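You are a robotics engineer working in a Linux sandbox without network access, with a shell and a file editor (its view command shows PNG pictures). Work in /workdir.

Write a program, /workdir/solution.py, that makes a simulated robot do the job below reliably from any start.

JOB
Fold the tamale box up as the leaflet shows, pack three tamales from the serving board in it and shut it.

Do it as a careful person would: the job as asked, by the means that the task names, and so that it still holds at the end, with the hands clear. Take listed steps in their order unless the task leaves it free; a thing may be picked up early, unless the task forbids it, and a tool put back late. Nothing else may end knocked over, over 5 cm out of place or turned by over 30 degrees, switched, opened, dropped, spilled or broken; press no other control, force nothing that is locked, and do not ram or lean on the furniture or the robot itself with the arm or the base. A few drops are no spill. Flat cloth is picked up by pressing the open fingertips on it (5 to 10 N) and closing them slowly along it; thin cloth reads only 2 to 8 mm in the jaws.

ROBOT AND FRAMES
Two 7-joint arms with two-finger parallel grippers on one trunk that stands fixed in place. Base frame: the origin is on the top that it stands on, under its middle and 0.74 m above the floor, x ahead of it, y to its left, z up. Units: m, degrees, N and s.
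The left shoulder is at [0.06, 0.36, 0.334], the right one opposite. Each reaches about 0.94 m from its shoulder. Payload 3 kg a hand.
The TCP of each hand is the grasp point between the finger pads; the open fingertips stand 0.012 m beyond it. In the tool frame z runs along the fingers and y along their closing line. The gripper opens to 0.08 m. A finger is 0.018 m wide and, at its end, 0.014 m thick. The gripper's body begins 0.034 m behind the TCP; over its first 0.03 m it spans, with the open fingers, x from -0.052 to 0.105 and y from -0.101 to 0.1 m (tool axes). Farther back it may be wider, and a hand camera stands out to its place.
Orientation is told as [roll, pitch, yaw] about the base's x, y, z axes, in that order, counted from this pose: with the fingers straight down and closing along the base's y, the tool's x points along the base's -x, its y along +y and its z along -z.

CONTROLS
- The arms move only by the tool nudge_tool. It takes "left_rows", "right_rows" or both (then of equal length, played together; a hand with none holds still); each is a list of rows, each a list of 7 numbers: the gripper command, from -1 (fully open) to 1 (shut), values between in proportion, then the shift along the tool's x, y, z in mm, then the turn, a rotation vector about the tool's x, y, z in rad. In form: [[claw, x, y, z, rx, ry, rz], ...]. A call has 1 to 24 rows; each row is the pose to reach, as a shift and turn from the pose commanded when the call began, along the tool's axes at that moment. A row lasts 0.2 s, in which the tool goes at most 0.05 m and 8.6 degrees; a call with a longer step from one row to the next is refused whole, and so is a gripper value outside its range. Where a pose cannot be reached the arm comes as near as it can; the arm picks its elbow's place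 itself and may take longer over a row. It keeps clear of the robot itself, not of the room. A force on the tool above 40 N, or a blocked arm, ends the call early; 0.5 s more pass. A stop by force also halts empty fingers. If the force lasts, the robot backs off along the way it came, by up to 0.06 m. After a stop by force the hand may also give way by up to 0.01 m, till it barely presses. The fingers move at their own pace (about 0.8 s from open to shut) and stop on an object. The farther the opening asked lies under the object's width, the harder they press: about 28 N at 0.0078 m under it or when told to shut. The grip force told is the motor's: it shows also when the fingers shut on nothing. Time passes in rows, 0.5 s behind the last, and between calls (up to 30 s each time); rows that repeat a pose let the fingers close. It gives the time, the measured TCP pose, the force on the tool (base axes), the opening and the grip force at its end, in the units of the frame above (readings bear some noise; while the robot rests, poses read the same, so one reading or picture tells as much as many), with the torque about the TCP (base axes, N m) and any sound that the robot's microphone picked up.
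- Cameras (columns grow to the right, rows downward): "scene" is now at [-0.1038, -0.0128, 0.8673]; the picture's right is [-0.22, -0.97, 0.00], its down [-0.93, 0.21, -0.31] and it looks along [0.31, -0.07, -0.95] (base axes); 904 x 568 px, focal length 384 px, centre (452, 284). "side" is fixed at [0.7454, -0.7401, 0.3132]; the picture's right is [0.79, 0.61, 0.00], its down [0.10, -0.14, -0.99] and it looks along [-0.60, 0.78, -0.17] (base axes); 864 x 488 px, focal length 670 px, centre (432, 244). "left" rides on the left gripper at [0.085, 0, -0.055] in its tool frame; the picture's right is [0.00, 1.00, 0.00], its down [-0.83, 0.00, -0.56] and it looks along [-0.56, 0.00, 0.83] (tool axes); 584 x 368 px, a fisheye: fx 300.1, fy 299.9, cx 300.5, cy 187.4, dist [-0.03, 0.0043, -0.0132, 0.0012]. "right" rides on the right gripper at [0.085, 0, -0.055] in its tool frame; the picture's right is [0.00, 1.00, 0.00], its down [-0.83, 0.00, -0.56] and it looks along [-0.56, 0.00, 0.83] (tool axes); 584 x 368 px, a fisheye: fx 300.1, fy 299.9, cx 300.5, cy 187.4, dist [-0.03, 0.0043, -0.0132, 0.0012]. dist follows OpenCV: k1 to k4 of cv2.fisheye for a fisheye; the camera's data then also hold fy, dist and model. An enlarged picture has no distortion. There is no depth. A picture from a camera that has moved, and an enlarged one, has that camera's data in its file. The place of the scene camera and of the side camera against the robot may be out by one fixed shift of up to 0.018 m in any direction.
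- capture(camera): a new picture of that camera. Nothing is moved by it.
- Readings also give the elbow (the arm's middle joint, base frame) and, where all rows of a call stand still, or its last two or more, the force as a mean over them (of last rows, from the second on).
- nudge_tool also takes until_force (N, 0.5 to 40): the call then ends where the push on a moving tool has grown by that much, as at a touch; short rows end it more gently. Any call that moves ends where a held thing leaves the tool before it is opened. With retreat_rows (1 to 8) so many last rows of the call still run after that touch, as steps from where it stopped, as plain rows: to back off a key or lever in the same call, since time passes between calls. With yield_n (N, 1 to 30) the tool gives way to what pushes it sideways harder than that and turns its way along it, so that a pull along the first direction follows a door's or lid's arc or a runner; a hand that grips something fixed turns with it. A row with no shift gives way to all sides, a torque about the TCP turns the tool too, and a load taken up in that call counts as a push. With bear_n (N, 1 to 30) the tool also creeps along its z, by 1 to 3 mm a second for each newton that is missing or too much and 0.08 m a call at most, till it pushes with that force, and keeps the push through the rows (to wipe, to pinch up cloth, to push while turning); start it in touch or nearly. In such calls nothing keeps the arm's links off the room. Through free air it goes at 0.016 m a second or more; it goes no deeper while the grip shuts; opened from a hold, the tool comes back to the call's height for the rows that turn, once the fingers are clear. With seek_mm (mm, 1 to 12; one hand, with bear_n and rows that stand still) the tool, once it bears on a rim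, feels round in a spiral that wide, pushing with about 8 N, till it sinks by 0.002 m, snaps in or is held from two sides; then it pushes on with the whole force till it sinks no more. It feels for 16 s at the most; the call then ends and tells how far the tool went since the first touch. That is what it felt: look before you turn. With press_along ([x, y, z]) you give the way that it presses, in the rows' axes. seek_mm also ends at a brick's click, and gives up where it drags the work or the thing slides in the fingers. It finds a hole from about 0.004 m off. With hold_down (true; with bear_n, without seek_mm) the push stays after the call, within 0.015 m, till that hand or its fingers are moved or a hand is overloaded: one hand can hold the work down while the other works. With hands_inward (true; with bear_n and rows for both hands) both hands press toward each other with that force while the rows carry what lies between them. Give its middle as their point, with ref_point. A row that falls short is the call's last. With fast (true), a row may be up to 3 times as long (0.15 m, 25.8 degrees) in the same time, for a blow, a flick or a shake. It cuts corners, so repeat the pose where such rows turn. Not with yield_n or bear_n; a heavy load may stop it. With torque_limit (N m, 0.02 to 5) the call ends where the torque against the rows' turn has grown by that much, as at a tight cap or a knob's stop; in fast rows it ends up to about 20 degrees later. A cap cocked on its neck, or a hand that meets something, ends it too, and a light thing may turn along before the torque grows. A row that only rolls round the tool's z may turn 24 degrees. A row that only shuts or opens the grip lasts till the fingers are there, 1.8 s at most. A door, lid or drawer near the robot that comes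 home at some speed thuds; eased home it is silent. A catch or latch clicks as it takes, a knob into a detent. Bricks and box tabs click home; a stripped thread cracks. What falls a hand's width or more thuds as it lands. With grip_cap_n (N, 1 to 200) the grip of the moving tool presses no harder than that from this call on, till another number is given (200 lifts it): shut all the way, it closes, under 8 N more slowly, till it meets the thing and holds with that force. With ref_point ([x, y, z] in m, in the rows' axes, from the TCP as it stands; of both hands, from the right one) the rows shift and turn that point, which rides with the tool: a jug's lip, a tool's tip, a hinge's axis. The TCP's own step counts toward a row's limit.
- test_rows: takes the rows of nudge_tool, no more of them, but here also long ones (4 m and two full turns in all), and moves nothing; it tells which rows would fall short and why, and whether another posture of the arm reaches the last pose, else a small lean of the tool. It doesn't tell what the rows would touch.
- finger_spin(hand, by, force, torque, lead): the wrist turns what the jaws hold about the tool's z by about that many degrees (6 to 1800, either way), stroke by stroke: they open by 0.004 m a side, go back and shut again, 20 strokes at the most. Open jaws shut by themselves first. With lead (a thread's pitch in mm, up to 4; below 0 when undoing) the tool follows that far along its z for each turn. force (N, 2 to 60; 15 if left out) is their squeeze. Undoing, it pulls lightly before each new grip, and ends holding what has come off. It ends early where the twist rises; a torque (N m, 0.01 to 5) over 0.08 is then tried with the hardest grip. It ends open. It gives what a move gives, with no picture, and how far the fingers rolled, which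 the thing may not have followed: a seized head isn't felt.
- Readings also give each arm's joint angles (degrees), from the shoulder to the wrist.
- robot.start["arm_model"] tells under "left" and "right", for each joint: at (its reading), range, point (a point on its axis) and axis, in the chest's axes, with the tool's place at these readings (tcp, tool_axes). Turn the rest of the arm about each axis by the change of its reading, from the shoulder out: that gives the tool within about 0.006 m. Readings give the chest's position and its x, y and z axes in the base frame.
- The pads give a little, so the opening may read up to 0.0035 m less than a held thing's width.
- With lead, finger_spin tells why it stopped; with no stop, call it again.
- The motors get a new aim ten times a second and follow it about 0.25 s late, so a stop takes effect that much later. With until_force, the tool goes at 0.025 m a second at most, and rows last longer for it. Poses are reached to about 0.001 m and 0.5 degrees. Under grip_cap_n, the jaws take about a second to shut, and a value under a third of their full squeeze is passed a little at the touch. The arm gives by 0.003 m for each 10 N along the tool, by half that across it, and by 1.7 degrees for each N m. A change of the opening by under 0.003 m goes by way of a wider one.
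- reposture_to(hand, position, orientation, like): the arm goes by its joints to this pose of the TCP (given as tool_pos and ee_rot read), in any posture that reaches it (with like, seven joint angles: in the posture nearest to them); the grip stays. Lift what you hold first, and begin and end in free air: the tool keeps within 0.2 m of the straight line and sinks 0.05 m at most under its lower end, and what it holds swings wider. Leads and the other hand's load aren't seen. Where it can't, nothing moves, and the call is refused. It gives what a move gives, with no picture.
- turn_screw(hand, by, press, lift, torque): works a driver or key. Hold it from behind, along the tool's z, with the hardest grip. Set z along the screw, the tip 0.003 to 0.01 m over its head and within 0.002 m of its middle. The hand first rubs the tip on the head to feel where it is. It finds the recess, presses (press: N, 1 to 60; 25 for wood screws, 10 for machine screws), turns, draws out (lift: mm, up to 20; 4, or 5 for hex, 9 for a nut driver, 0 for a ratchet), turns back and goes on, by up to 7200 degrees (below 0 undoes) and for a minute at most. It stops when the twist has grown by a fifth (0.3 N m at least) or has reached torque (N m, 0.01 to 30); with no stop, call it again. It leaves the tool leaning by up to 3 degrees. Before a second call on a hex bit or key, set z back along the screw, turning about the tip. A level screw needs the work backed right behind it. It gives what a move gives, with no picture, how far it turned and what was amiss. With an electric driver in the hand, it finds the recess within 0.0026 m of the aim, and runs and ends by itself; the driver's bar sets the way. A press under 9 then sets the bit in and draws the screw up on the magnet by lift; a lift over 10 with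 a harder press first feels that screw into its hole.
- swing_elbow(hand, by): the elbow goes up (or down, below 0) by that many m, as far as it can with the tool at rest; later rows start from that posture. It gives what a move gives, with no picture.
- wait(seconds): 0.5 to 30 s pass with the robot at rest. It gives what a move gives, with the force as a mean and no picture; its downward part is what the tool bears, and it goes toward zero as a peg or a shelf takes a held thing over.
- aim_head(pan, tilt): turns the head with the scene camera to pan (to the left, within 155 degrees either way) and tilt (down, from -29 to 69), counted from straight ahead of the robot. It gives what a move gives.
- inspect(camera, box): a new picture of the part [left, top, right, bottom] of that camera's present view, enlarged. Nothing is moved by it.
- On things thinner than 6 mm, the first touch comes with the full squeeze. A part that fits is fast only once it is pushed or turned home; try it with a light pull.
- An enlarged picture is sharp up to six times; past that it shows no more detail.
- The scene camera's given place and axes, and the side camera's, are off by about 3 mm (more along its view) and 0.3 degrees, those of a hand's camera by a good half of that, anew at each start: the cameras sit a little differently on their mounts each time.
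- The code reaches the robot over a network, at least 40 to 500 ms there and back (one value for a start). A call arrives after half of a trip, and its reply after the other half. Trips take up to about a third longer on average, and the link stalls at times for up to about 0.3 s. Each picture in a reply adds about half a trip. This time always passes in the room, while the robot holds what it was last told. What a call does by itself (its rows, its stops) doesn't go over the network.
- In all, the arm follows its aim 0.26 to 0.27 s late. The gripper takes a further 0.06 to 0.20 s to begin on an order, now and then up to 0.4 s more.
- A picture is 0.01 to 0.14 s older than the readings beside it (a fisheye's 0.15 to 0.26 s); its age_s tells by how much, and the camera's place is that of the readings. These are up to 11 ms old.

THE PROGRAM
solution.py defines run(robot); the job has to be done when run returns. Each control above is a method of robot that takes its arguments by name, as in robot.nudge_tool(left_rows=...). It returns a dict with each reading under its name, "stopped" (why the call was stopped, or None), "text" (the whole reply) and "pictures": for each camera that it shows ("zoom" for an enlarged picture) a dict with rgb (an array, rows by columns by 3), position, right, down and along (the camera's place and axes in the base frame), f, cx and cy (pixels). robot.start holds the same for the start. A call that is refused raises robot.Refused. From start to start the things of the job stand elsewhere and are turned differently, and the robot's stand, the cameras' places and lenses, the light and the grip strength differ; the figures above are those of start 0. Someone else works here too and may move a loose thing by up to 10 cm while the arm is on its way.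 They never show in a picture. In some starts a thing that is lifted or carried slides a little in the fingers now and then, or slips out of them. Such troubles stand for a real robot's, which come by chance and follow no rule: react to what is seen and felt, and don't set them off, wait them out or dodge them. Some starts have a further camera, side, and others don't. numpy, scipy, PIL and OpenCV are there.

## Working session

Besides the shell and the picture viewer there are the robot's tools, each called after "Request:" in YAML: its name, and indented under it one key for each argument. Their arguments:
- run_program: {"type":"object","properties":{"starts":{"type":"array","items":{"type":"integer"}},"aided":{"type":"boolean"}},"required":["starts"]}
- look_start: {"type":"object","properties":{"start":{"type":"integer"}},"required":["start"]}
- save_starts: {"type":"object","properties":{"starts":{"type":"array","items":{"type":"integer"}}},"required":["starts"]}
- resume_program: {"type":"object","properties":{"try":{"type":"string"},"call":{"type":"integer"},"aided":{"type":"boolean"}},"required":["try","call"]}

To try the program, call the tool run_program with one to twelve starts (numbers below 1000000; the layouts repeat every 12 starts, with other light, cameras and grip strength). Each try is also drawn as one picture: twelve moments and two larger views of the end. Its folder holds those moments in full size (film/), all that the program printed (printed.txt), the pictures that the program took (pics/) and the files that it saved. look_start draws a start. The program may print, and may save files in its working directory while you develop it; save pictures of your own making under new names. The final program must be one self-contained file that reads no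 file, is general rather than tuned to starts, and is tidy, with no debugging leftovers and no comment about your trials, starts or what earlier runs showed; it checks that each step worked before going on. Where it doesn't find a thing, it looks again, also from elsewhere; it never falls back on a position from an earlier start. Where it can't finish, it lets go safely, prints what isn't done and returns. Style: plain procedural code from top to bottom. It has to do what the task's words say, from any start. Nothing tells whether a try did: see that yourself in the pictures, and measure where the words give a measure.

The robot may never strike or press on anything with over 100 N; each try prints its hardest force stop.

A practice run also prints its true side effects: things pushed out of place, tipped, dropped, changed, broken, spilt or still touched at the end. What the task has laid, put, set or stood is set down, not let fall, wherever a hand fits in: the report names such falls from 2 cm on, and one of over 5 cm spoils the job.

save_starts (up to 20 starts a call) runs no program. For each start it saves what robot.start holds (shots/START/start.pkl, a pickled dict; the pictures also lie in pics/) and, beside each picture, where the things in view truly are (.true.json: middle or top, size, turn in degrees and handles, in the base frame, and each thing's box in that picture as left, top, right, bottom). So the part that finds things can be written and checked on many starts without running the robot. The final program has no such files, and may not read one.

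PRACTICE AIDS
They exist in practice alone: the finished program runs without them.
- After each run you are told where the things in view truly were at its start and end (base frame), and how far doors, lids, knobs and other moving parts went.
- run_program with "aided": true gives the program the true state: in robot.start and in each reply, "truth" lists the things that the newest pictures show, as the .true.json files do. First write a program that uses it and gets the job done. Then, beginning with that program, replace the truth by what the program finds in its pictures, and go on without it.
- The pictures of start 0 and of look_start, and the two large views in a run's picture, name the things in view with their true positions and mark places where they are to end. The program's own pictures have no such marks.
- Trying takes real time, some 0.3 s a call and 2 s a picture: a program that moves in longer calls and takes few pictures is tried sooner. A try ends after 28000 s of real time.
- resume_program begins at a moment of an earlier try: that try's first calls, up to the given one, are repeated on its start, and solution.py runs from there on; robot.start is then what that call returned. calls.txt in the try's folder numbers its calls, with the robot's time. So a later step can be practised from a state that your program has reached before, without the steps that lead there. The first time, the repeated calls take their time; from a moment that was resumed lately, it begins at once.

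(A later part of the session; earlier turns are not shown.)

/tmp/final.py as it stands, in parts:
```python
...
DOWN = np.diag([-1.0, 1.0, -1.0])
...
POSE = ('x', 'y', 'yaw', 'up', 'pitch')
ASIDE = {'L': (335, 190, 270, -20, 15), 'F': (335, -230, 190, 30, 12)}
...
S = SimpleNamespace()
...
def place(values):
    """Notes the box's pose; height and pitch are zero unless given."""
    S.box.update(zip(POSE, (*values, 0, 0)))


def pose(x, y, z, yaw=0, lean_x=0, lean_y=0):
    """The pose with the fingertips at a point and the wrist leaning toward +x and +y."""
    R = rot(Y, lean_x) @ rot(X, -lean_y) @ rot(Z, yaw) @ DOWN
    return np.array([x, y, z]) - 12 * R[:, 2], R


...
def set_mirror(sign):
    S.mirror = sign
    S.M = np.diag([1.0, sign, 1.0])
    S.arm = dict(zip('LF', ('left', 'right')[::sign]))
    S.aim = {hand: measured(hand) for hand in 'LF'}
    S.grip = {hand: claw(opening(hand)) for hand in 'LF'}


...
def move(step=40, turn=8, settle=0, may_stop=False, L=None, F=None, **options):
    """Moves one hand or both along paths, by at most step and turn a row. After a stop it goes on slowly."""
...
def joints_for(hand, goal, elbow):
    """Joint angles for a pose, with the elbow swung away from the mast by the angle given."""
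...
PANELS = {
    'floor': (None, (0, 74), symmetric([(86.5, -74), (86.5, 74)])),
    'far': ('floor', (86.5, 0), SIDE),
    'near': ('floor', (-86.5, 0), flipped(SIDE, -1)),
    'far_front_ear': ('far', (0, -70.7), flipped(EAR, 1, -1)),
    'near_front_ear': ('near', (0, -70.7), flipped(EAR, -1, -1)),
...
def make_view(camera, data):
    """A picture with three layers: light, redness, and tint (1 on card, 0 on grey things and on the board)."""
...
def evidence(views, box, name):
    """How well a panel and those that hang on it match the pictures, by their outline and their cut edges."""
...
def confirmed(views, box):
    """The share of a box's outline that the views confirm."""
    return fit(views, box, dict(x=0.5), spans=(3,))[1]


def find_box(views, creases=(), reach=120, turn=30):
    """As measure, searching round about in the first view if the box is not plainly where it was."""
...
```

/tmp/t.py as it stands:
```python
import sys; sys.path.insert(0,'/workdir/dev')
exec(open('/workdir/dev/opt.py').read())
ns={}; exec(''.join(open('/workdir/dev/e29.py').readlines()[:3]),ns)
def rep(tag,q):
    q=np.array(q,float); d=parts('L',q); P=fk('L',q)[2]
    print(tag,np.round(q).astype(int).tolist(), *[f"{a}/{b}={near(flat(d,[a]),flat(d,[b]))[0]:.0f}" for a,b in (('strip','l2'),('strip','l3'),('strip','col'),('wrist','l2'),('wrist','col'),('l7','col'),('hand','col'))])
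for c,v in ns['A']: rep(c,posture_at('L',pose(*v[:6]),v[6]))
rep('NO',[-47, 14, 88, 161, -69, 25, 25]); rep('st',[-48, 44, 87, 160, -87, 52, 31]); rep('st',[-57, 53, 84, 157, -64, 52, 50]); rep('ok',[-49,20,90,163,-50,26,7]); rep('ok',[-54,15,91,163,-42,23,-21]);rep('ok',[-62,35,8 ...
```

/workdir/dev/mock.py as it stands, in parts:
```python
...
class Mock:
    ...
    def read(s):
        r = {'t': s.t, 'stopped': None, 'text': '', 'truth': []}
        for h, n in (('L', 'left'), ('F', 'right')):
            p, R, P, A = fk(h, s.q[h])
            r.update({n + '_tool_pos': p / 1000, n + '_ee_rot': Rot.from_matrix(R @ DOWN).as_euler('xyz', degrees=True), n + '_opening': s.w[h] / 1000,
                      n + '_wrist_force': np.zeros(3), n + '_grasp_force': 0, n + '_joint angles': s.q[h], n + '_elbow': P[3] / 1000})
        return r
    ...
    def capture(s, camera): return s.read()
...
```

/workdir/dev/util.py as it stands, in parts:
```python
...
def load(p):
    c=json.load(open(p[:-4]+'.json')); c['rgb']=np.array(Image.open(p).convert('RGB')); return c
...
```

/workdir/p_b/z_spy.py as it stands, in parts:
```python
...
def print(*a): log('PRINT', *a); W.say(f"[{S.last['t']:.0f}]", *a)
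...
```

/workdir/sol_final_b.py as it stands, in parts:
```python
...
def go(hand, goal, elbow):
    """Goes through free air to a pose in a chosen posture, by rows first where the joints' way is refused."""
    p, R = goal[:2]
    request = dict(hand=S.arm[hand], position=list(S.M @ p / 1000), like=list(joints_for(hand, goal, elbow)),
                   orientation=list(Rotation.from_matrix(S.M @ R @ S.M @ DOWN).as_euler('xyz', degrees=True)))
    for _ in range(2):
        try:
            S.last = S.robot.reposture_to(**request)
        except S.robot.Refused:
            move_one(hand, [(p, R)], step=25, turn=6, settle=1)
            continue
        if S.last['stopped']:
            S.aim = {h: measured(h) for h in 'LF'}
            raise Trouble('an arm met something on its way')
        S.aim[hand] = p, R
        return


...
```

```bash
cd /workdir; python3 - <<'E'
import pickle,glob,os
for d in sorted(glob.glob('shots/*'),key=lambda s:int(s.split('/')[1])):
    s=pickle.load(open(d+'/start.pkl','rb'))
    print(d,s['left_tool_pos'],s['left_ee_rot'],s['right_tool_pos'],s['right_ee_rot'],s['left_joint angles'],s['right_joint angles'])
E
```

```text
shots/0 [0.6037, 0.0638, 0.28] [0.0, 0.0, 0.0] [0.505, -0.3838, 0.2646] [0.0, 0.0, 0.0] [23.0, 15.0, 6.0, 106.8, -1.8, 58.4, 29.7] [-4.0, -12.3, 0.9, 143.1, 0.2, 49.2, -3.2]
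shots/1 [0.5261, 0.4318, 0.2859] [0.0, 0.0, 0.0] [0.5156, -0.0681, 0.2827] [0.0, 0.0, 0.0] [-10.2, -9.7, 1.4, 136.9, 0.3, 52.8, -8.9] [27.4, 1.9, 5.3, 123.8, -0.2, 54.3, 32.8]
shots/2 [0.4256, 0.5197, 0.3423] [0.0, 0.0, 0.0] [0.5875, 0.002, 0.3255] [0.0, 0.0, 0.0] [-22.6, -26.6, -0.9, 144.1, -0.5, 62.5, -23.1] [28.9, 16.3, 6.2, 98.0, -1.9, 65.8, 35.6]
shots/3 [0.5877, 0.3535, 0.3215] [0.0, 0.0, 0.0] [0.6401, -0.0521, 0.2798] [0.0, 0.0, 0.0] [0.9, -2.7, -0.1, 123.4, 0.0, 59.3, 0.8] [23.9, 21.4, 4.6, 97.3, -1.9, 61.4, 29.1]
shots/4 [0.43, 0.4796, 0.2353] [0.0, 0.0, 0.1] [0.5286, -0.004, 0.3262] [0.0, 0.0, 0.0] [-21.8, -19.3, 4.0, 155.0, 1.9, 44.3, -19.3] [32.9, 7.2, 4.5, 110.3, -0.6, 62.5, 37.6]
shots/5 [0.57, 0.3709, 0.2987] [0.0, 0.0, 0.0] [0.5807, -0.1672, 0.2896] [0.0, 0.0, 0.0] [-1.5, -4.2, 0.3, 128.7, 0.0, 55.5, -1.2] [15.8, 3.8, 4.6, 120.4, -0.4, 55.9, 20.5]
shots/6 [0.5159, 0.2876, 0.252] [0.0, 0.0, 0.0] [0.5111, -0.0841, 0.3295] [0.0, 0.0, 0.0] [4.9, -8.4, 4.1, 141.1, 0.8, 47.3, 8.5] [20.7, -3.1, 10.6, 122.5, 0.6, 60.5, 30.9]
shots/7 [0.4747, 0.3129, 0.2738] [0.0, 0.0, 0.0] [0.5752, -0.0719, 0.3039] [0.0, 0.0, 0.0] [1.9, -18.2, 4.5, 147.4, 1.8, 50.7, 5.1] [25.1, 8.7, 4.3, 111.7, -0.7, 59.6, 29.7]
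shots/8 [0.5054, 0.4647, 0.2568] [0.0, 0.0, 0.0] [0.664, -0.1227, 0.2979] [0.0, 0.0, 0.1] [-13.8, -9.5, 0.6, 141.5, 0.1, 48.0, -13.3] [16.4, 19.2, 5.7, 97.9, -2.1, 63.0, 22.7]
shots/9 [0.6033, 0.2966, 0.2796] [0.0, 0.0, 0.0] [0.5997, -0.218, 0.3182] [0.0, 0.0, 0.0] [4.4, 3.1, 2.4, 122.8, -0.2, 54.1, 6.8] [10.0, 2.5, 4.8, 117.5, -0.2, 60.0, 14.9]
shots/10 [0.6311, 0.147, 0.25] [0.0, 0.0, 0.0] [0.4577, -0.392, 0.3394] [0.0, 0.0, 0.0] [15.7, 15.3, 5.1, 111.0, -1.7, 53.8, 21.5] [-5.3, -26.4, 0.6, 144.4, 0.3, 62.1, -4.8]
shots/11 [0.54, 0.2022, 0.3233] [0.0, 0.0, 0.0] [0.5934, -0.2628, 0.3114] [0.0, 0.0, 0.0] [13.2, -6.6, 4.9, 127.6, 0.7, 59.0, 17.7] [5.7, 0.3, 4.6, 121.3, 0.0, 58.4, 10.4]
shots/165 [0.6039, 0.3013, 0.2907] [0.0, 0.0, 0.0] [0.5549, -0.1746, 0.247] [0.0, 0.0, 0.0] [4.0, 2.4, 2.2, 121.9, -0.1, 55.7, 6.3] [15.5, 2.7, 5.0, 128.6, -0.3, 48.7, 20.7]
```

View /workdir/runs/103_start165/film/03_5s.png

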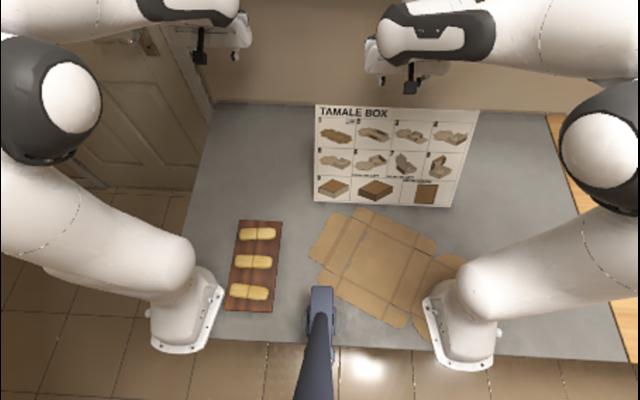

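View /workdir/runs/103_start165/pics/000_side.png

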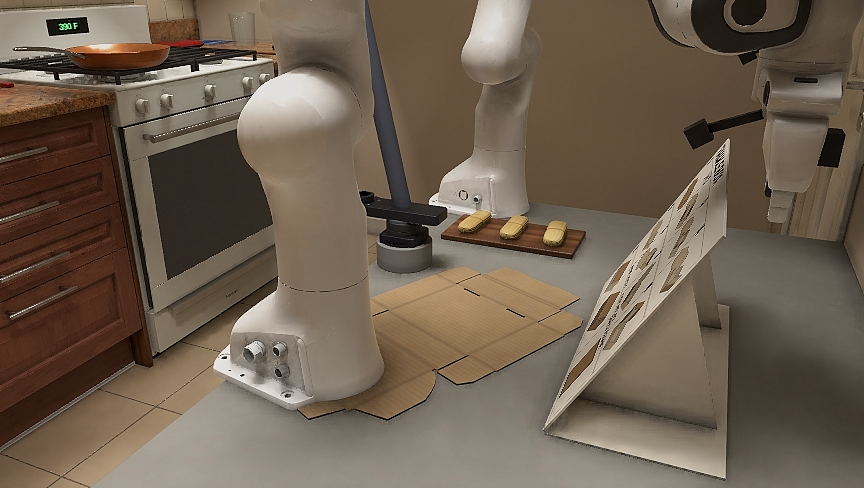

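```bash
cd /workdir; cat /tmp/final.py > solution.py; cat >> solution.py <<'E'
class Spy:
    def __init__(s, robot): s.r = robot; s.Refused = robot.Refused; s.start = robot.start
    def __getattr__(s, name):
        def call(**kw):
            r = getattr(s.r, name)(**kw); print(name, {k:len(v) for k,v in kw.items() if 'rows' in k}, r['text'][:1100].replace('\n','; ')); return r
        return call
def run(robot):
    robot=Spy(robot)
    S.robot, S.last, S.hold, S.clicks = robot, robot.start, None, 0
    set_mirror(1)
    move(**{hand: [(np.r_[S.aim[hand][0][:2], 345], S.aim[hand][1])] for hand in 'LF'})
    try: move(L=[pose(470, 380, 340, -60)], F=[pose(470, -380, 340, 60)], settle=1)
    except Trouble as t: print(t)
    for c in ('side','left','scene'): robot.r.capture(camera=c)
E
```

```text
(no output)
```

Request:
run_program:
  starts: [165]
  aided: true

```text
start 165: the program crashed; ended at 9 s after 3 calls; force stops 0; side effects: none; picture: runs/105_start165/film.png
truly, at the start (base frame, m): tamale box middle [0.168, -0.154, 0.002], turned 154.0 degrees; tamale middle [0.064, 0.195, 0.022], turned 175.0 degrees; tamale box inside top [0.167, -0.156, 0.003], turned 154.0 degrees; tamale middle [0.228, 0.195, 0.022], turned -175.0 degrees; tamale middle [0.146, 0.195, 0.022], turned -180.0 degrees; box leaflet middle [0.446, -0.17, 0.133], turned -90.0 degrees; tamale box left front ear middle [0.313, -0.113, 0.002], turned to -0.0 degrees (shut 90.0, open 0.0); door lever middle [0.772, 0.612, 0.281], turned to -0.0 degrees (shut 0.0, open 40.0); tamale box left side middle [0.27, -0.204, 0.002], turned to -0.0 degrees (shut 90.0, open 0.0); tamale box left back ear middle [0.226, -0.294, 0.002], turned to 0.0 degrees (shut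 90.0, open 0.0); tamale box inner wall middle [0.238, -0.01, 0.002], turned to -0.0 degrees (shut 90.0, open 0.0); tamale box wall top middle [0.225, -0.037, 0.002], turned to -0.0 degrees (shut 90.0, open 0.0); tamale box front wall middle [0.212, -0.064, 0.002], turned to -0.0 degrees (shut 90.0, open 0.0)
truly, at the end (base frame, m): tamale box middle [0.168, -0.154, 0.002], turned 154.0 degrees; tamale middle [0.064, 0.195, 0.022], turned 175.0 degrees; tamale box inside top [0.167, -0.156, 0.003], turned 154.0 degrees; tamale middle [0.228, 0.195, 0.022], turned -175.0 degrees; tamale middle [0.146, 0.195, 0.022], turned -180.0 degrees; box leaflet middle [0.446, -0.17, 0.133], turned -90.0 degrees; door lever middle [0.772, 0.612, 0.281], turned to -0.0 degrees (shut 0.0, open 40.0); tamale box left front ear middle [0.313, -0.113, 0.002], turned to -0.0 degrees (shut 90.0, open 0.0); tamale box left side middle [0.27, -0.204, 0.002], turned to -0.0 degrees (shut 90.0, open 0.0)
truly, parts that move: tamale box left front ear turns from 90 (shut) to 0 (open) degrees: -0 at the start, -0 to -0 on the way, -0 at the end; door lever turns from 0 (shut) to 40 (open) degrees: -0 at the start, -0 to -0 on the way, -0 at the end; tamale box left side turns from 90 (shut) to 0 (open) degrees: -0 at the start, -0 to -0 on the way, -0 at the end; tamale box left back ear turns from 90 (shut) to 0 (open) degrees: 0 at the start, 0 to 0 on the way, 0 at the end; tamale box inner wall turns from 90 (shut) to 0 (open) degrees: -0 at the start, -0 to -0 on the way, -0 at the end; tamale box wall top turns from 90 (shut) to 0 (open) degrees: -0 at the start, -0 to -0 on the way, -0 at the end; tamale box front wall turns from 90 (shut) to 0 (open) degrees: -0 at the start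, -0 to -0 on the way, -0 at the end
, 0.3209]; left_ee_rot: [0.1, 0.3, 0.0]; left_wrist_force: [0.2, 0.0, 0.4]; left_ft_torque: [0.01, 0.01, 0.01]; left_opening: 0.0801; left_grasp_force: 0.1; left_joint angles: [4.0, 0.5, 2.2, 119.5, -0.1, 60.3, 6.2]; left_elbow: [0.1455, 0.3517, 0.6499]; right_tool_pos: [0.5551, -0.175, 0.305]; right_ee_rot: [0.1, -0.3, 0.1]; right_wrist_force: [0.5, -0.1, -0.2]; right_ft_torque: [0.01, 0.0, 0.02]; right_opening: 0.08; right_grasp_force: 0.1; right_joint angles: [15.2, -1.8, 5.2, 124.9, 0.1, 56.6, 20.3]; right_elbow: [0.1316, -0.3333, 0.6509]; left joints allow a turn about the tool's z of: [210.0, -110.0]; right joints allow a turn about the tool's z of: [90.0, -220.0]; chest position: [-0.0001, -0.0, 0.334]; chest axes: [[1.0, 0.0, 0.0], [0.0, 1.0, 0.0], [0.0, 0.0, 1.0]]; head pan, tilt: [2.5, 63.2]; stops so far: 1
nudge_tool {'left_rows': 16, 'right_rows': 16} t: 9.1; left_tool_pos: [0.6029, 0.3021, 0.3354]; left_ee_rot: [0.1, 0.3, 0.0]; left_wrist_force: [0.1, 0.6, 0.2]; left_ft_torque: [0.03, -0.03, 0.01]; left_opening: 0.0801; left_grasp_force: 0.1; left_joint angles: [3.9, -0.2, 2.1, 118.2, 0.0, 62.3, 6.1]; left_elbow: [0.1423, 0.3507, 0.6502]; right_tool_pos: [0.5531, -0.1737, 0.3302]; right_ee_rot: [0.1, 0.1, 0.0]; right_wrist_force: [0.0, 0.0, -0.3]; right_ft_torque: [0.0, 0.0, 0.0]; right_opening: 0.08; right_grasp_force: 0.2; right_joint angles: [15.1, -3.3, 5.5, 122.7, 0.5, 60.6, 20.3]; right_elbow: [0.1206, -0.3349, 0.6567]; left joints allow a turn about the tool's z of: [210.0, -110.0]; right joints allow a turn about the tool's z of: [90.0, -230.0]; the left wrist leant on something, up to 38 N; chest position: [-0.0001, -0.0, 0.334]; chest axes: [[1.0, 0.0, 0.0], [0.0, 1.0, 0.0], [0.0, 0.0, 1.0]]; head pan, tilt: [2.5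, 63.2]; stops so far: 2; stopped in row 16 (left hand): the arm was blocked (hand on something outside); the commanded pose is now the measured one
Traceback (most recent call last):
  File "solution.py", line 1680, in run
    move(**{hand: [(np.r_[S.aim[hand][0][:2], 345], S.aim[hand][1])] for hand in 'LF'})
    ~~~~^^^^^^^^^^^^^^^^^^^^^^^^^^^^^^^^^^^^^^^^^^^^^^^^^^^^^^^^^^^^^^^^^^^^^^^^^^^^^^^
  File "solution.py", line 216, in move
    raise Trouble('a hand is blocked')
<run_path>.Trouble: a hand is blocked
```

```bash
cd /workdir; cut -c1-1500 runs/105_start165/printed.txt | head -3 | grep -o "left_tool_pos[^;]*\|the left wrist[^;]*\|stopped[^;]*\|^nudge_tool[^;]*"; cat > solution.py <<'E'
from PIL import Image
def run(robot):
    robot.aim_head(pan=5, tilt=15)
    Image.fromarray(robot.capture(camera='scene')['pictures']['scene']['rgb']).save('up.png')
E
```

```text
nudge_tool {'left_rows': 3, 'right_rows': 3} t: 1.4
left_tool_pos: [0.6008, 0.3024, 0.3366]
the left wrist leant on something, up to 26 N
stopped in row 3 (left hand): the arm was blocked (hand on something outside)
nudge_tool {'left_rows': 16, 'right_rows': 16} t: 5.3
left_tool_pos: [0.6028, 0.3018, 0.3209]
nudge_tool {'left_rows': 16, 'right_rows': 16} t: 9.1
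left_tool_pos: [0.6029, 0.3021, 0.3354]
the left wrist leant on something, up to 38 N
stopped in row 16 (left hand): the arm was blocked (hand on something outside)
```

Request:
run_program:
  starts: [165]
  aided: true

```text
start 165: the program ran to its end; ended at 2 s after 2 calls; force stops 0; side effects: none; picture: runs/106_start165/film.png
truly, at the start (base frame, m): tamale box middle [0.168, -0.154, 0.002], turned 154.0 degrees; tamale middle [0.064, 0.195, 0.022], turned 175.0 degrees; tamale box inside top [0.167, -0.156, 0.003], turned 154.0 degrees; tamale middle [0.228, 0.195, 0.022], turned -175.0 degrees; tamale middle [0.146, 0.195, 0.022], turned -180.0 degrees; box leaflet middle [0.446, -0.17, 0.133], turned -90.0 degrees; tamale box left front ear middle [0.313, -0.113, 0.002], turned to -0.0 degrees (shut 90.0, open 0.0); door lever middle [0.772, 0.612, 0.281], turned to -0.0 degrees (shut 0.0, open 40.0); tamale box left side middle [0.27, -0.204, 0.002], turned to -0.0 degrees (shut 90.0, open 0.0); tamale box left back ear middle [0.226, -0.294, 0.002], turned to 0.0 degrees (shut 90.0, open 0.0); tamale box inner wall middle [0.238, -0.01, 0.002], turned to -0.0 degrees (shut 90.0, open 0.0); tamale box wall top middle [0.225, -0.037, 0.002], turned to -0.0 degrees (shut 90.0, open 0.0); tamale box front wall middle [0.212, -0.064, 0.002], turned to -0.0 degrees (shut 90.0, open 0.0)
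truly, at the end (base frame, m): tamale box middle [0.168, -0.154, 0.002], turned 154.0 degrees; tamale middle [0.064, 0.195, 0.022], turned 175.0 degrees; tamale box inside top [0.167, -0.156, 0.003], turned 154.0 degrees; tamale middle [0.228, 0.195, 0.022], turned -175.0 degrees; tamale middle [0.146, 0.195, 0.022], turned -180.0 degrees; box leaflet middle [0.446, -0.17, 0.133], turned -90.0 degrees; tamale box left front ear middle [0.313, -0.113, 0.002], turned to -0.0 degrees (shut 90.0, open 0.0); door lever middle [0.772, 0.612, 0.281], turned to -0.0 degrees (shut 0.0, open 40.0); tamale box left side middle [0.27, -0.204, 0.002], turned to -0.0 degrees (shut 90.0, open 0.0); tamale box left back ear middle [0.226, -0.294, 0.002], turned to 0.0 degrees (shut 90.0, open 0.0); tamale box inner wall middle [0.238, -0.01, 0.002], turned to -0.0 degrees (shut 90.0, open 0.0); tamale box wall top middle [0.225, -0.037, 0.002], turned to -0.0 degrees (shut 90.0, open 0.0); tamale box front wall middle [0.212, -0.064, 0.002], turned to -0.0 degrees (shut 90.0, open 0.0)
truly, parts that move: tamale box left front ear turns from 90 (shut) to 0 (open) degrees: -0 at the start, -0 to -0 on the way, -0 at the end; door lever turns from 0 (shut) to 40 (open) degrees: -0 at the start, -0 to -0 on the way, -0 at the end; tamale box left side turns from 90 (shut) to 0 (open) degrees: -0 at the start, -0 to -0 on the way, -0 at the end; tamale box left back ear turns from 90 (shut) to 0 (open) degrees: 0 at the start, 0 to 0 on the way, 0 at the end; tamale box inner wall turns from 90 (shut) to 0 (open) degrees: -0 at the start, -0 to -0 on the way, -0 at the end; tamale box wall top turns from 90 (shut) to 0 (open) degrees: -0 at the start, -0 to -0 on the way, -0 at the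 end; tamale box front wall turns from 90 (shut) to 0 (open) degrees: -0 at the start, -0 to -0 on the way, -0 at the end
```

View /workdir/runs/106_start165/up.png

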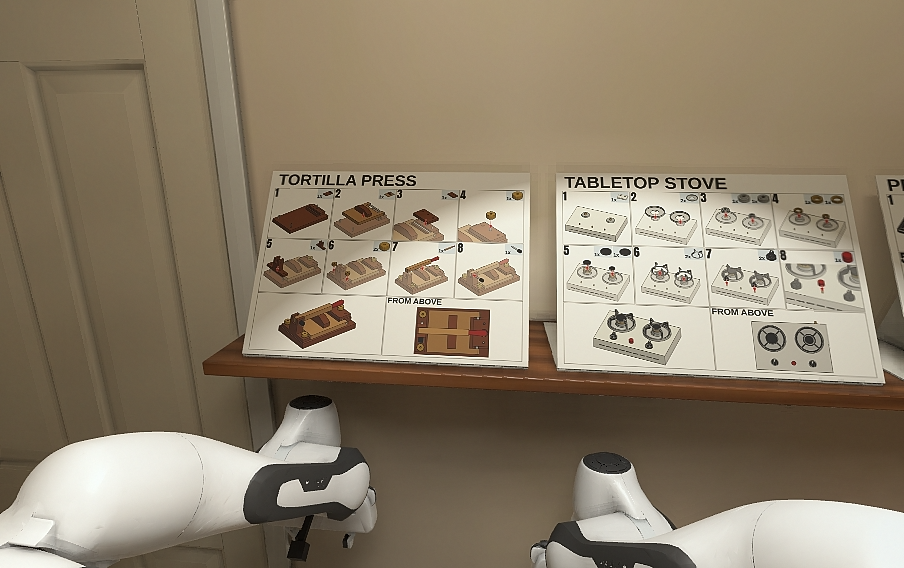

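```bash
cd /workdir; ls runs/106_start165/pics; python3 - <<'E'
import json,glob,numpy as np
f=sorted(glob.glob('runs/106_start165/pics/*scene.json'))[-1]; d=json.load(open(f)); print(f,d)
def ray(u,v): return np.array(d['right'])*(u-d['cx'])/d['f']+np.array(d['down'])*(v-d['cy'])/d['f']+np.array(d['along'])
P=np.array(d['position'])
for (u,v),x in (((310,402),.6039),((606,463),.5549)):
    r=ray(u,v); print('wrist top',P+r*(x-P[0])/r[0])
for z in (.62,.63,.64,.65):
    print(z,[np.round(P+ray(u,v)*(z-P[2])/ray(u,v)[2],3) for u,v in ((204,374),(550,391),(900,408))])
# leaflet foot is 420 wide
a,b=ray(243,355),ray(528,367); 
for z in (.65,.66,.67,.68):
    p,q=[P+r*(z-P[2])/r[2] for r in (a,b)]; print(z,p,np.linalg.norm(p-q))
E
grep -rl "leant" runs/*/printed.txt runs/*/log.txt dev v 2>/dev/null | head -20; grep -h "leant" runs/*/printed.txt | cut -c1-200 | head
```

```text
000_left.json
000_left.png
000_right.json
000_right.png
000_scene.json
000_scene.png
000_side.json
000_side.png
002_scene.json
002_scene.png
runs/106_start165/pics/002_scene.json {'position': [-0.0496, 0.0097, 0.9584], 'right': [0.087, -0.9962, 0.0], 'down': [-0.2565, -0.0224, -0.9663], 'along': [0.9626, 0.0841, -0.2575], 'f': 446.2, 'cx': 452.0, 'cy': 284.0, 'age_s': 0.028}
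wrist top [0.6039     0.30756133 0.57173009]
wrist top [ 0.5549     -0.17286814  0.52007408]
0.62 [array([0.596, 0.483, 0.62 ]), array([ 0.587, -0.087,  0.62 ]), array([ 0.58 , -0.584,  0.62 ])]
0.63 [array([0.576, 0.469, 0.63 ]), array([ 0.568, -0.084,  0.63 ]), array([ 0.561, -0.566,  0.63 ])]
0.64 [array([0.557, 0.455, 0.64 ]), array([ 0.549, -0.081,  0.64 ]), array([ 0.543, -0.549,  0.64 ])]
0.65 [array([0.538, 0.441, 0.65 ]), array([ 0.53 , -0.079,  0.65 ]), array([ 0.524, -0.531,  0.65 ])]
0.65 [0.611081   0.42000774 0.65      ] 0.47363389159138775
0.66 [0.58965814 0.40670334 0.66      ] 0.45827611300541543
0.67 [0.56823528 0.39339893 0.67      ] 0.442918334419443
0.68 [0.54681242 0.38009453 0.68      ] 0.42756055583347063
runs/105_start165/printed.txt
nudge_tool {'left_rows': 3, 'right_rows': 3} t: 1.4; left_tool_pos: [0.6008, 0.3024, 0.3366]; left_ee_rot: [0.1, 0.2, 0.0]; left_wrist_force: [0.5, 0.3, -0.1]; left_ft_torque: [0.0, -0.04, 0.01]; left
nudge_tool {'left_rows': 16, 'right_rows': 16} t: 9.1; left_tool_pos: [0.6029, 0.3021, 0.3354]; left_ee_rot: [0.1, 0.3, 0.0]; left_wrist_force: [0.1, 0.6, 0.2]; left_ft_torque: [0.03, -0.03, 0.01]; le
```

```bash
cd /workdir; ls runs/103_start158/pics | grep png | tail -24 | tr '\n' ' '; echo; grep -n "" runs/103_start161/calls.txt | sed -n 275,330p | cut -d: -f2 | sed 's/_tool//; s/osture_to//' | tr '\n' ';'; python3 - <<'E'
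import glob
from PIL import Image
f=sorted(glob.glob('runs/103_start158/pics/*zoom.png'))[-13:]
f=[f[i] for i in (1,2,4,12)]
ims=[Image.open(x) for x in f]; w,h=ims[0].size; print(f,w,h)
M=Image.new('RGB',(2*w,2*h))
for i,im in enumerate(ims): M.paste(im,(i%2*w,i//2*h))
M.save('/tmp/m.png')
E
```

```text
381_zoom.png 385_zoom.png 386_left.png 397_zoom.png 400_zoom.png 401_right.png 421_zoom.png 422_zoom.png 425_zoom.png 426_right.png 445_zoom.png 446_zoom.png 449_zoom.png 450_right.png 469_zoom.png 470_zoom.png 473_zoom.png 474_right.png 493_zoom.png 494_zoom.png 497_zoom.png 498_right.png 518_zoom.png 519_zoom.png 
275 572.6 s inspect;276 572.8 s capture;277 572.9 s capture;278 580.3 s nudge;279 582.5 s nudge;280 586.7 s nudge;281 588.8 s nudge;282 590.2 s nudge;283 591.3 s nudge;284 594.3 s nudge;285 599.1 s nudge;286 600.9 s nudge;287 603.5 s rep;288 603.6 s inspect;289 603.7 s capture;290 603.9 s capture;291 616.2 s nudge;292 617.4 s nudge;293 619.9 s rep;294 620.0 s inspect;295 620.2 s capture;296 620.3 s capture;297 623.2 s nudge;298 626.4 s nudge;299 629.6 s nudge;300 634.4 s nudge;301 636.2 s nudge;302 639.9 s rep;303 639.9 s inspect;304 640.1 s capture;305 640.2 s capture;306 647.8 s nudge;307 651.6 s nudge;308 655.5 s nudge;309 658.9 s nudge;310 660.7 s nudge;311 662.4 s nudge;312 663.3 s nudge;313 664.3 s nudge;314 665.1 s nudge;315 667.5 s rep;316 667.6 s inspect;317 670.8 s nudge;318 672.9 s rep;319 673.0 s inspect;320 673.1 s capture;321 677.0 s nudge;322 678.6 s nudge;323 681.2 s rep;324 684.3 s rep;325 685.7 s nudge;326 687.3 s nudge;327 689.7 s nudge;328 691.5 s nudge;329 692.9 s nudge;330 696.3 s nudge;['runs/103_start158/pics/425_zoom.png', 'runs/103_start158/pics/445_zoom.png', 'runs/103_start158/pics/449_zoom.png', 'runs/103_start158/pics/519_zoom.png']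 904 568
```

View /tmp/m.png

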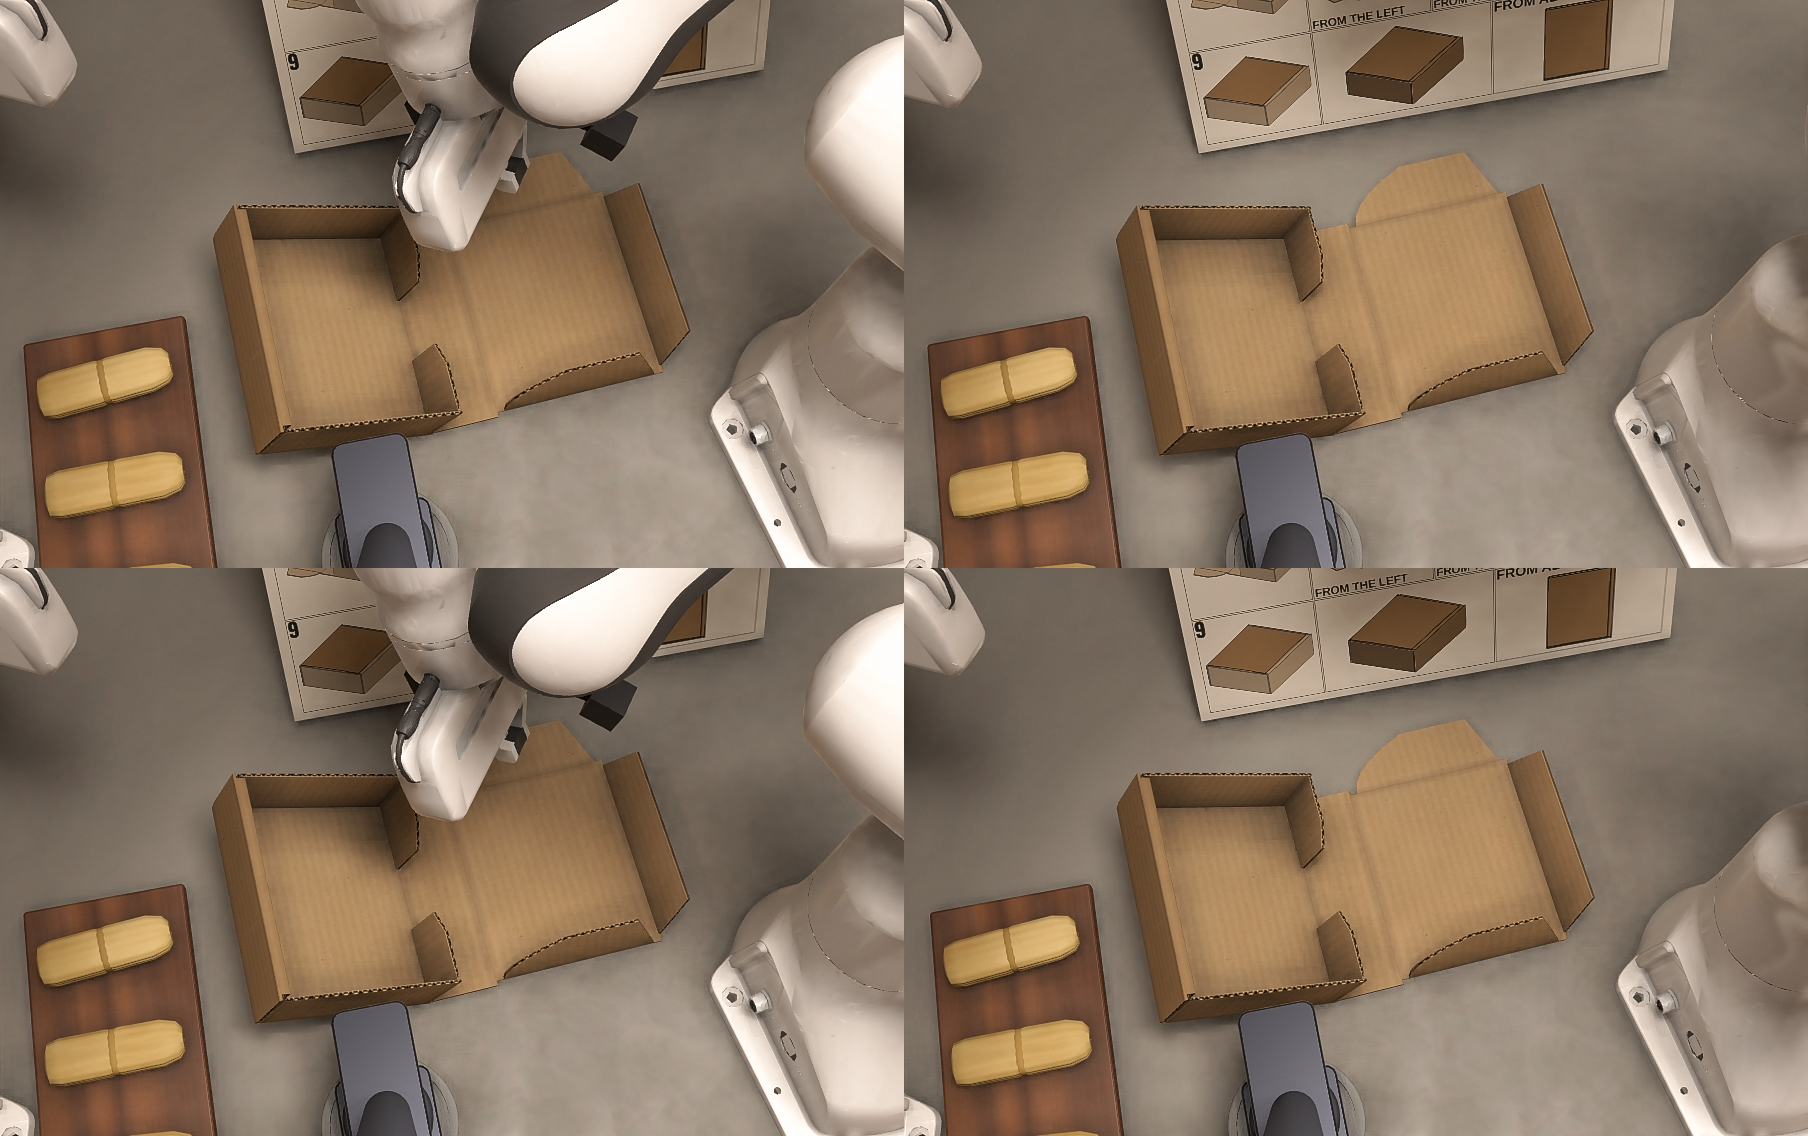

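```bash
cd /workdir; export OMP_NUM_THREADS=1; cat v/t.py | head -40; cat > v/u.py <<'E'
"""offline vision on the pictures of unaided runs (hands assumed aside)"""
import sys,json,glob,pickle
exec(open('/tmp/final.py').read())
ST=pickle.load(open('/workdir/shots/0/start.pkl','rb'))
S.robot=SimpleNamespace(start=ST); S.last=dict(ST); S.hold=None
def setup(m):
    set_mirror(m); S.seats={c:np.zeros(6) for c in 'SLF'}
    for h in 'LF':
        p,R=pose(*ASIDE[h]); n=S.arm[h]
        S.last[n+'_joint angles']=joints_for(h,(p,R),30); S.last[n+'_tool_pos']=S.M@p/1000
        S.last[n+'_ee_rot']=Rotation.from_matrix(S.M@R@S.M@DOWN).as_euler('xyz',degrees=True)
def load(f):
    d=json.load(open(f[:-3]+'json')); d['rgb']=cv2.imread(f)[...,::-1].copy(); return make_view('S',d)
TRAY={**dict.fromkeys((*POSE,*PANELS),0.),**dict(far=90,near=90,far_front_ear=90,near_front_ear=90,far_back_ear=90,near_back_ear=90,front=90,rim=86,inner=94,flap=60)}
def mirror_of(s): return 1 if s%12 in(0,10,11) else -1
E
for s in 156 157 158 159 160 161 162 163 166 167; do echo -n "$s: "; ls runs/103_start$s/pics | grep png | sed 's/.png//; s/_zoom/z/; s/_left/l/; s/_right/r/' | awk '$1+0>355 && $1+0<520' | tr '\n' ' '; echo; done
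```

```text
import pickle,sys,glob,time,collections
exec(''.join(open('/workdir/p/'+f).read() for f in ('a_motion.py','b_vision.py','c_track.py')))
exec(open('/workdir/v/truth.py').read())
S.robot=SimpleNamespace(start=pickle.load(open('/workdir/shots/0/start.pkl','rb')))
def loadrun(run): return pickle.load(open(f'/workdir/runs/{run}/looks.pkl','rb'))
def setlook(l):
    global measured,reading
    S.mirror=l['m']; S.M=np.diag([1.,l['m'],1])
    measured=lambda h:l['tool'][h]
    reading=lambda h,k:l['q'][h] if k=='joint angles' else l['w'][h]/1000
def views_of(l,cams='SLF'):
    setlook(l); return [make_view(c,{**p,'rgb':cv2.imdecode(p['rgb'],1)}) for c,p in l['pics'].items() if c in cams]
def draw(view,box,w=900,caps=True):
    im=np.ascontiguousarray(view.data['rgb'][...,::-1]); k=w/im.shape[1]
    if caps:
        h,ww=im.shape[:2]; d=view.data; u,v=np.meshgrid((np.arange(0,ww,4)-d['cx'])/d['f'],(np.arange(0,h,4)-d['cy'])/d['f']); r=np.hypot(u,v)+1e-9
        ray=unit((np.stack([u/r*np.sin(r),v/r*np.sin(r),np.cos(r)],2) if d.get('model') else np.stack([u,v,u*0+1],2))@view.axes.T)
        hid=cv2.resize(hidden(view,view.eye+ray*np.where(ray[...,2:]<-.05,view.eye[2]/-np.minimum(ray[...,2:],-.05),2000)).astype(np.uint8),(ww,h))>0
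        im[hid]=im[hid]*0.8+np.array([50,0,0])
    im=cv2.resize(im,None,fx=k,fy=k,interpolation=cv2.INTER_AREA)
    if box:
        keep,points,out=silhouette(view,frames(box),3); offset,clear,_=edge_offsets(view,points,out,2)
        for p,o,c in zip((pixels(view,points)+.5)*k-.5,offset,clear):
            if np.isfinite(c): cv2.circle(im,tuple(np.int32(p*16)),20,(0,255,0) if abs(o)<1.5 and c>.5 else (0,0,255),-1,cv2.LINE_AA,4)
    return im
def montage(ims,n):
    h=max(i.shape[0] for i in ims); ims=[np.pad(i,((0,h-i.shape[0]),(0,0),(0,0))) for i in ims]
    while len(ims)%n: ims.append(ims[0]*0)
    cv2.imwrite('/tmp/m.png',np.vstack([np.hstack(ims[i:i+n]) for i in range(0,len(ims),n)]))
def calib(L):
    S.seats={c:np.zeros(6) for c in 'SLF'}
    vs=[v for l in L[:4] for v in views_of(l)]; T=truth_of(L[0]['truth'],L[0]['m'],truth_of(L[2]['truth'],L[0]['m']))
    b=search(vs[0],{**dict.fromkeys((*POSE,*PANELS),0.),'x':200,'y':100},160,45)
    b=fit(vs[:1],b,dict(x=20,y=20,yaw=5))[0]
    bh=fit(vs[1:],b,dict(x=30,y=30,yaw=5),spans=(25,18,12,8,5,3))[0]
    S.seats['S'][:2]+=[bh['x']-b['x'],bh['y']-b['y']]; correct(vs[0])
    return vs,fit(vs,bh,dict(x=20,y=20,yaw=5),spans=(6,4,3,2,2,2),cameras='SLF')[0],T
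156: 378z 382z 383r 407z 408z 413z 414r 438z 441z 442r 450z 452z 456l 462z 463l 470z 471z 474l 480z 481l 488z 489z 491z 492l 499l 505z 506l 512z 513z 514z 515z 519z 
157: 362z 365z 366l 371z 374z 375l 380z 384z 385l 390z 393z 394l 399z 402z 403l 408z 411z 412l 422z 
158: 380z 381z 385z 386l 397z 400z 401r 421z 422z 425z 426r 445z 446z 449z 450r 469z 470z 473z 474r 493z 494z 497z 498r 518z 519z 
159: 356z 360z 361r 384z 387z 388l 397z 401z 402l 425z 428z 429l 438z 440z 443r 449z 450r 457z 458z 462r 468z 469r 475z 476z 478z 479r 486r 493z 494r 500z 501z 502z 503z 506z 507l 518z 519l 
160: 370z 374z 375l 399z 403z 404l 415z 417z 420r 426z 427r 433z 434z 437r 444z 445r 451z 452z 454z 455r 462r 469z 470r 476z 477z 478z 479z 482z 483l 494z 495l 510z 
161: 363z 366z 367r 393z 397z 398l 423z 427z 428l 439z 441z 444r 450z 451r 459z 460z 463r 469z 470r 477z 478z 480z 481r 488r 495z 496r 502z 503z 504z 505z 508z 509l 
162: 366z 370z 371l 382z 386z 387l 410z 414z 415l 426z 428z 431r 437z 438r 444z 445z 449r 455z 456r 463z 464z 466z 467r 475r 481z 482r 488z 489z 490z 491z 494z 495l 506z 507l 
163: 358z 359l 382z 387z 388l 398z 400z 403r 410z 411r 417z 418z 421r 427z 428r 435z 436z 438z 439r 446r 452z 453r 460z 461z 462z 463z 466z 467l 477z 478l 494z 
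166: 357z 360z 361r 370z 374z 375r 398z 401z 402r 411z 413z 416l 422z 423l 430z 431z 434l 440z 441l 448z 449z 451z 452l 460l 466z 467l 473z 474z 475z 476z 479z 480r 491z 492r 508z 
167: 358z 362z 363r 387z 391z 392r 400z 402z 405l 411z 412l 419z 420z 423l 429z 430l 436z 437z 439z 440l 448l 454z 455l 461z 462z 463z 464z 467z 468r 479z 480r 496z 
```

```bash
cd /workdir; export OMP_NUM_THREADS=1; cat > v/u1.py <<'E'
exec(open('/workdir/v/u.py').read())
for s,n,cr,other in ((158,421,'near_wing',{}),(158,445,'near_wing',{}),(156,407,'far_wing',dict(near_wing=95)),(160,370,'near_wing',{})):
    setup(mirror_of(s)); v=load(f'runs/103_start{s}/pics/{n}_zoom.png')
    S.box={**TRAY,**other,cr:95,'floor':-28}; place((176,-30,-3))
    S.box=find_box([v])[0]
    b,share=find_box([v],(cr,)); print(s,n,round(share,2),{k:round(b[k]) for k in('x','y','yaw','floor','back',cr)})
    print('  ',' '.join(f"{a}:{evidence([v],{**S.box,cr:a},cr):.0f}" for a in range(-6,130,4)))
    print('  ',' '.join(f"{a}:{confirmed([v],{**S.box,cr:a}):.2f}" for a in range(0,130,10)))
E
python3 v/u1.py
```

```text
158 421 0.9 {'x': 185, 'y': -32, 'yaw': -3, 'floor': -31, 'back': 0, 'near_wing': 76}
   -6:-9 -2:-9 2:-9 6:-9 10:-9 14:-8 18:-8 22:-8 26:-8 30:-8 34:-8 38:-8 42:-8 46:-7 50:-7 54:-7 58:-6 62:-6 66:-5 70:-2 74:8 78:12 82:7 86:6 90:6 94:8 98:11 102:11 106:6 110:6 114:5 118:5 122:4 126:4
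   0:0.73 10:0.73 20:0.73 30:0.73 40:0.73 50:0.73 60:0.73 70:0.73 80:0.86 90:0.86 100:0.86 110:0.87 120:0.88
158 445 0.89 {'x': 184, 'y': -33, 'yaw': -3, 'floor': -31, 'back': 0, 'near_wing': 76}
   -6:-9 -2:-9 2:-9 6:-9 10:-9 14:-9 18:-8 22:-8 26:-8 30:-8 34:-8 38:-8 42:-8 46:-7 50:-7 54:-7 58:-6 62:-6 66:-5 70:-2 74:8 78:11 82:6 86:6 90:5 94:6 98:10 102:11 106:10 110:6 114:5 118:5 122:4 126:4
   0:0.72 10:0.72 20:0.72 30:0.72 40:0.72 50:0.72 60:0.72 70:0.73 80:0.86 90:0.86 100:0.86 110:0.87 120:0.87
156 407 0.84 {'x': 188, 'y': -29, 'yaw': -3, 'floor': -25, 'back': 0, 'far_wing': 2}
   -6:-2 -2:1 2:2 6:1 10:-0 14:-2 18:-3 22:-3 26:-4 30:-4 34:-4 38:-3 42:-2 46:-2 50:-3 54:-4 58:-7 62:-8 66:-8 70:-8 74:-7 78:-7 82:-7 86:-7 90:-7 94:-6 98:-5 102:-4 106:-3 110:-3 114:-5 118:-5 122:-6 126:-6
   0:0.83 10:0.79 20:0.79 30:0.79 40:0.78 50:0.81 60:0.77 70:0.77 80:0.77 90:0.77 100:0.79 110:0.80 120:0.72
160 370 0.98 {'x': 175, 'y': -48, 'yaw': -3, 'floor': -29, 'back': 0, 'near_wing': 96}
   -6:-9 -2:-9 2:-9 6:-8 10:-8 14:-8 18:-8 22:-8 26:-8 30:-8 34:-8 38:-8 42:-8 46:-7 50:-7 54:-6 58:-6 62:-5 66:-5 70:-2 74:7 78:12 82:7 86:7 90:9 94:12 98:12 102:6 106:5 110:5 114:4 118:4 122:4 126:4
   0:0.84 10:0.84 20:0.84 30:0.84 40:0.84 50:0.84 60:0.84 70:0.85 80:0.98 90:0.98 100:0.98 110:0.98 120:0.98
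```

```bash
cd /workdir; export OMP_NUM_THREADS=1; grep -h "measure.*share=\(0.[6-9]\|1\).* Nw=" runs/*/log.txt | grep -o "Nw=[-0-9]*([-0-9]*)" | sort | uniq -c | tr '\n' ' ' | tr -s ' '; echo;  grep -h "measure.*share=\(0.[6-9]\|1\).* Fw=" runs/*/log.txt | grep -o "Fw=[-0-9]*([-0-9]*)" | sort | uniq -c | tr '\n' ' '| tr -s ' '; echo; ls runs/*/looks.pkl 2>/dev/null | wc -l; grep -n "def bring_tray" -A26 p_a/d_handle.py; grep -n "PLACE =" p_a/a_motion.py; grep -h SHORT runs/09[4-9]*/log.txt runs/10*/log.txt -A1 | cut -c1-130 | head -30
```

```text
 1 Nw=100(94) 1 Nw=103(94) 2 Nw=28(29) 2 Nw=76(96) 4 Nw=95(94) 1 Nw=95(95) 1 Nw=96(100) 1 Nw=96(92) 1 Nw=96(93) 14 Nw=96(94) 18 Nw=96(95) 11 Nw=96(96) 
 1 Fw=-0(1) 1 Fw=0(1) 1 Fw=100(94) 1 Fw=100(95) 1 Fw=101(94) 1 Fw=101(96) 1 Fw=102(95) 2 Fw=102(96) 2 Fw=25(24) 2 Fw=5(27) 2 Fw=81(94) 1 Fw=89(100) 3 Fw=95(94) 6 Fw=96(94) 15 Fw=96(95) 6 Fw=97(95) 8 Fw=97(96) 6 Fw=98(96) 1 Fw=99(94) 
43
181:def bring_tray(x, y, yaw):
182-    """Takes the tray to a place by its far wall, unless it is there. It is lifted where the board is in the way."""
183-    if is_near(x, y, yaw, 10, 4):
184-        return
185-    if S.box['y'] > 30:
186-        pinch('L', 0, 30, 0, 0, 20)
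187-    else:
188-        pinch('F', -45, 24, 0, -4, 45)
189-    if S.box['y'] > -55:
190-        carry((x, y, yaw))
191-    else:
192-        hoist()
193-        set_down(x, y, yaw)
194-    release()
195-    locate()
196-
197-
198-def fold_ear(hand, name, start, angles, elbow, final):
199-    """Sweeps an ear round its crease with the outside of one open finger."""
200-    side, end = (1 if 'far' in name else -1), (1 if 'back' in name else -1)
201-
202-    def post(x, y, z):
203-        p, R = at(side * x, end * y, z, *angles)
204-        return p - side * np.sign(R[:, 1] @ box_frame(S.box)[0] @ X) * 27 * R[:, 1], R
205-
206-    def arc(a):
207-        radius = min(42, 57 - a / 8)
25:FRONT_PLACE = 227, 132, 16
26:WINGS_PLACE = 176, -22, -3
28:PACKING_PLACE = 245, -42, -2
   SHORT left  row 4 (row 4: joint 5 at its end (1 is at the shoulder); short by 0.005 m and 1.0 degrees)
fold_flap:1381 t=947 L=-45,290,113 f=-1,-0,1 w=59.9 |  box=350,-285,20 up=77 tilt=2
--
   SHORT left  row 4 (row 4: the arm would meet the robot's body; short by 0.004 m and 0.0 degrees)
withdraw:1092 t=949 L=-46,314,125 f=-0,0,0 w=71.7 |  box=350,-285,20 up=77 tilt=2
--
   SHORT left  row 1 (row 1: the arm would meet the robot's body; short by 0.008 m and 0.0 degrees)
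withdraw:1092 t=951 L=-45,314,125 f=0,0,-0 w=79.8 |  box=350,-285,20 up=77 tilt=2
--
   SHORT left  row 1 (row 1: the arm would meet the robot's body; short by 0.008 m and 0.0 degrees)
withdraw:1092 t=953 L=-45,314,125 f=-0,0,0 w=79.8 |  box=350,-285,20 up=77 tilt=2
--
   SHORT right row 6 (row 6: joint 5 at its end (1 is at the shoulder); short by 0.005 m and 0.0 degrees)
fold_flap:1381 t=612 L=-47,281,108 f=0,-1,0 w=60.6 |  box=349,-283,20 up=89 tilt=11
--
   SHORT right row 6 (row 6: the arm would meet the robot's body; short by 0.005 m and 0.0 degrees)
withdraw:1092 t=615 L=-46,315,126 f=-1,0,-1 w=72.4 |  box=349,-283,20 up=89 tilt=11
--
   SHORT right row 1 (row 1: the arm would meet the robot's body; short by 0.008 m and 0.0 degrees)
withdraw:1092 t=616 L=-46,316,126 f=0,-0,0 w=80.2 |  box=349,-283,20 up=89 tilt=11
--
   SHORT right row 1 (row 1: the arm would meet the robot's body; short by 0.009 m and 0.0 degrees)
withdraw:1092 t=618 L=-46,316,126 f=-0,-1,1 w=80.2 |  box=349,-283,20 up=89 tilt=11
--
   SHORT right row 6 (row 6: the arm would meet the robot's body; short by 0.005 m and 0.0 degrees)
fold_back_ear:1066 t=208 F=-107,111,24 f=-0,1,1 w=0.0 | N=84 Nbe=-2 box=176,95,3 tilt=1
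--
   SHORT right row 6 (row 6: the arm would meet the robot's body; short by 0.008 m and 0.0 degrees)
withdraw:1093 t=211 F=-116,113,59 f=0,0,0 w=11.9 | N=79 Nbe=-3 box=176,95,3 tilt=1
--
```

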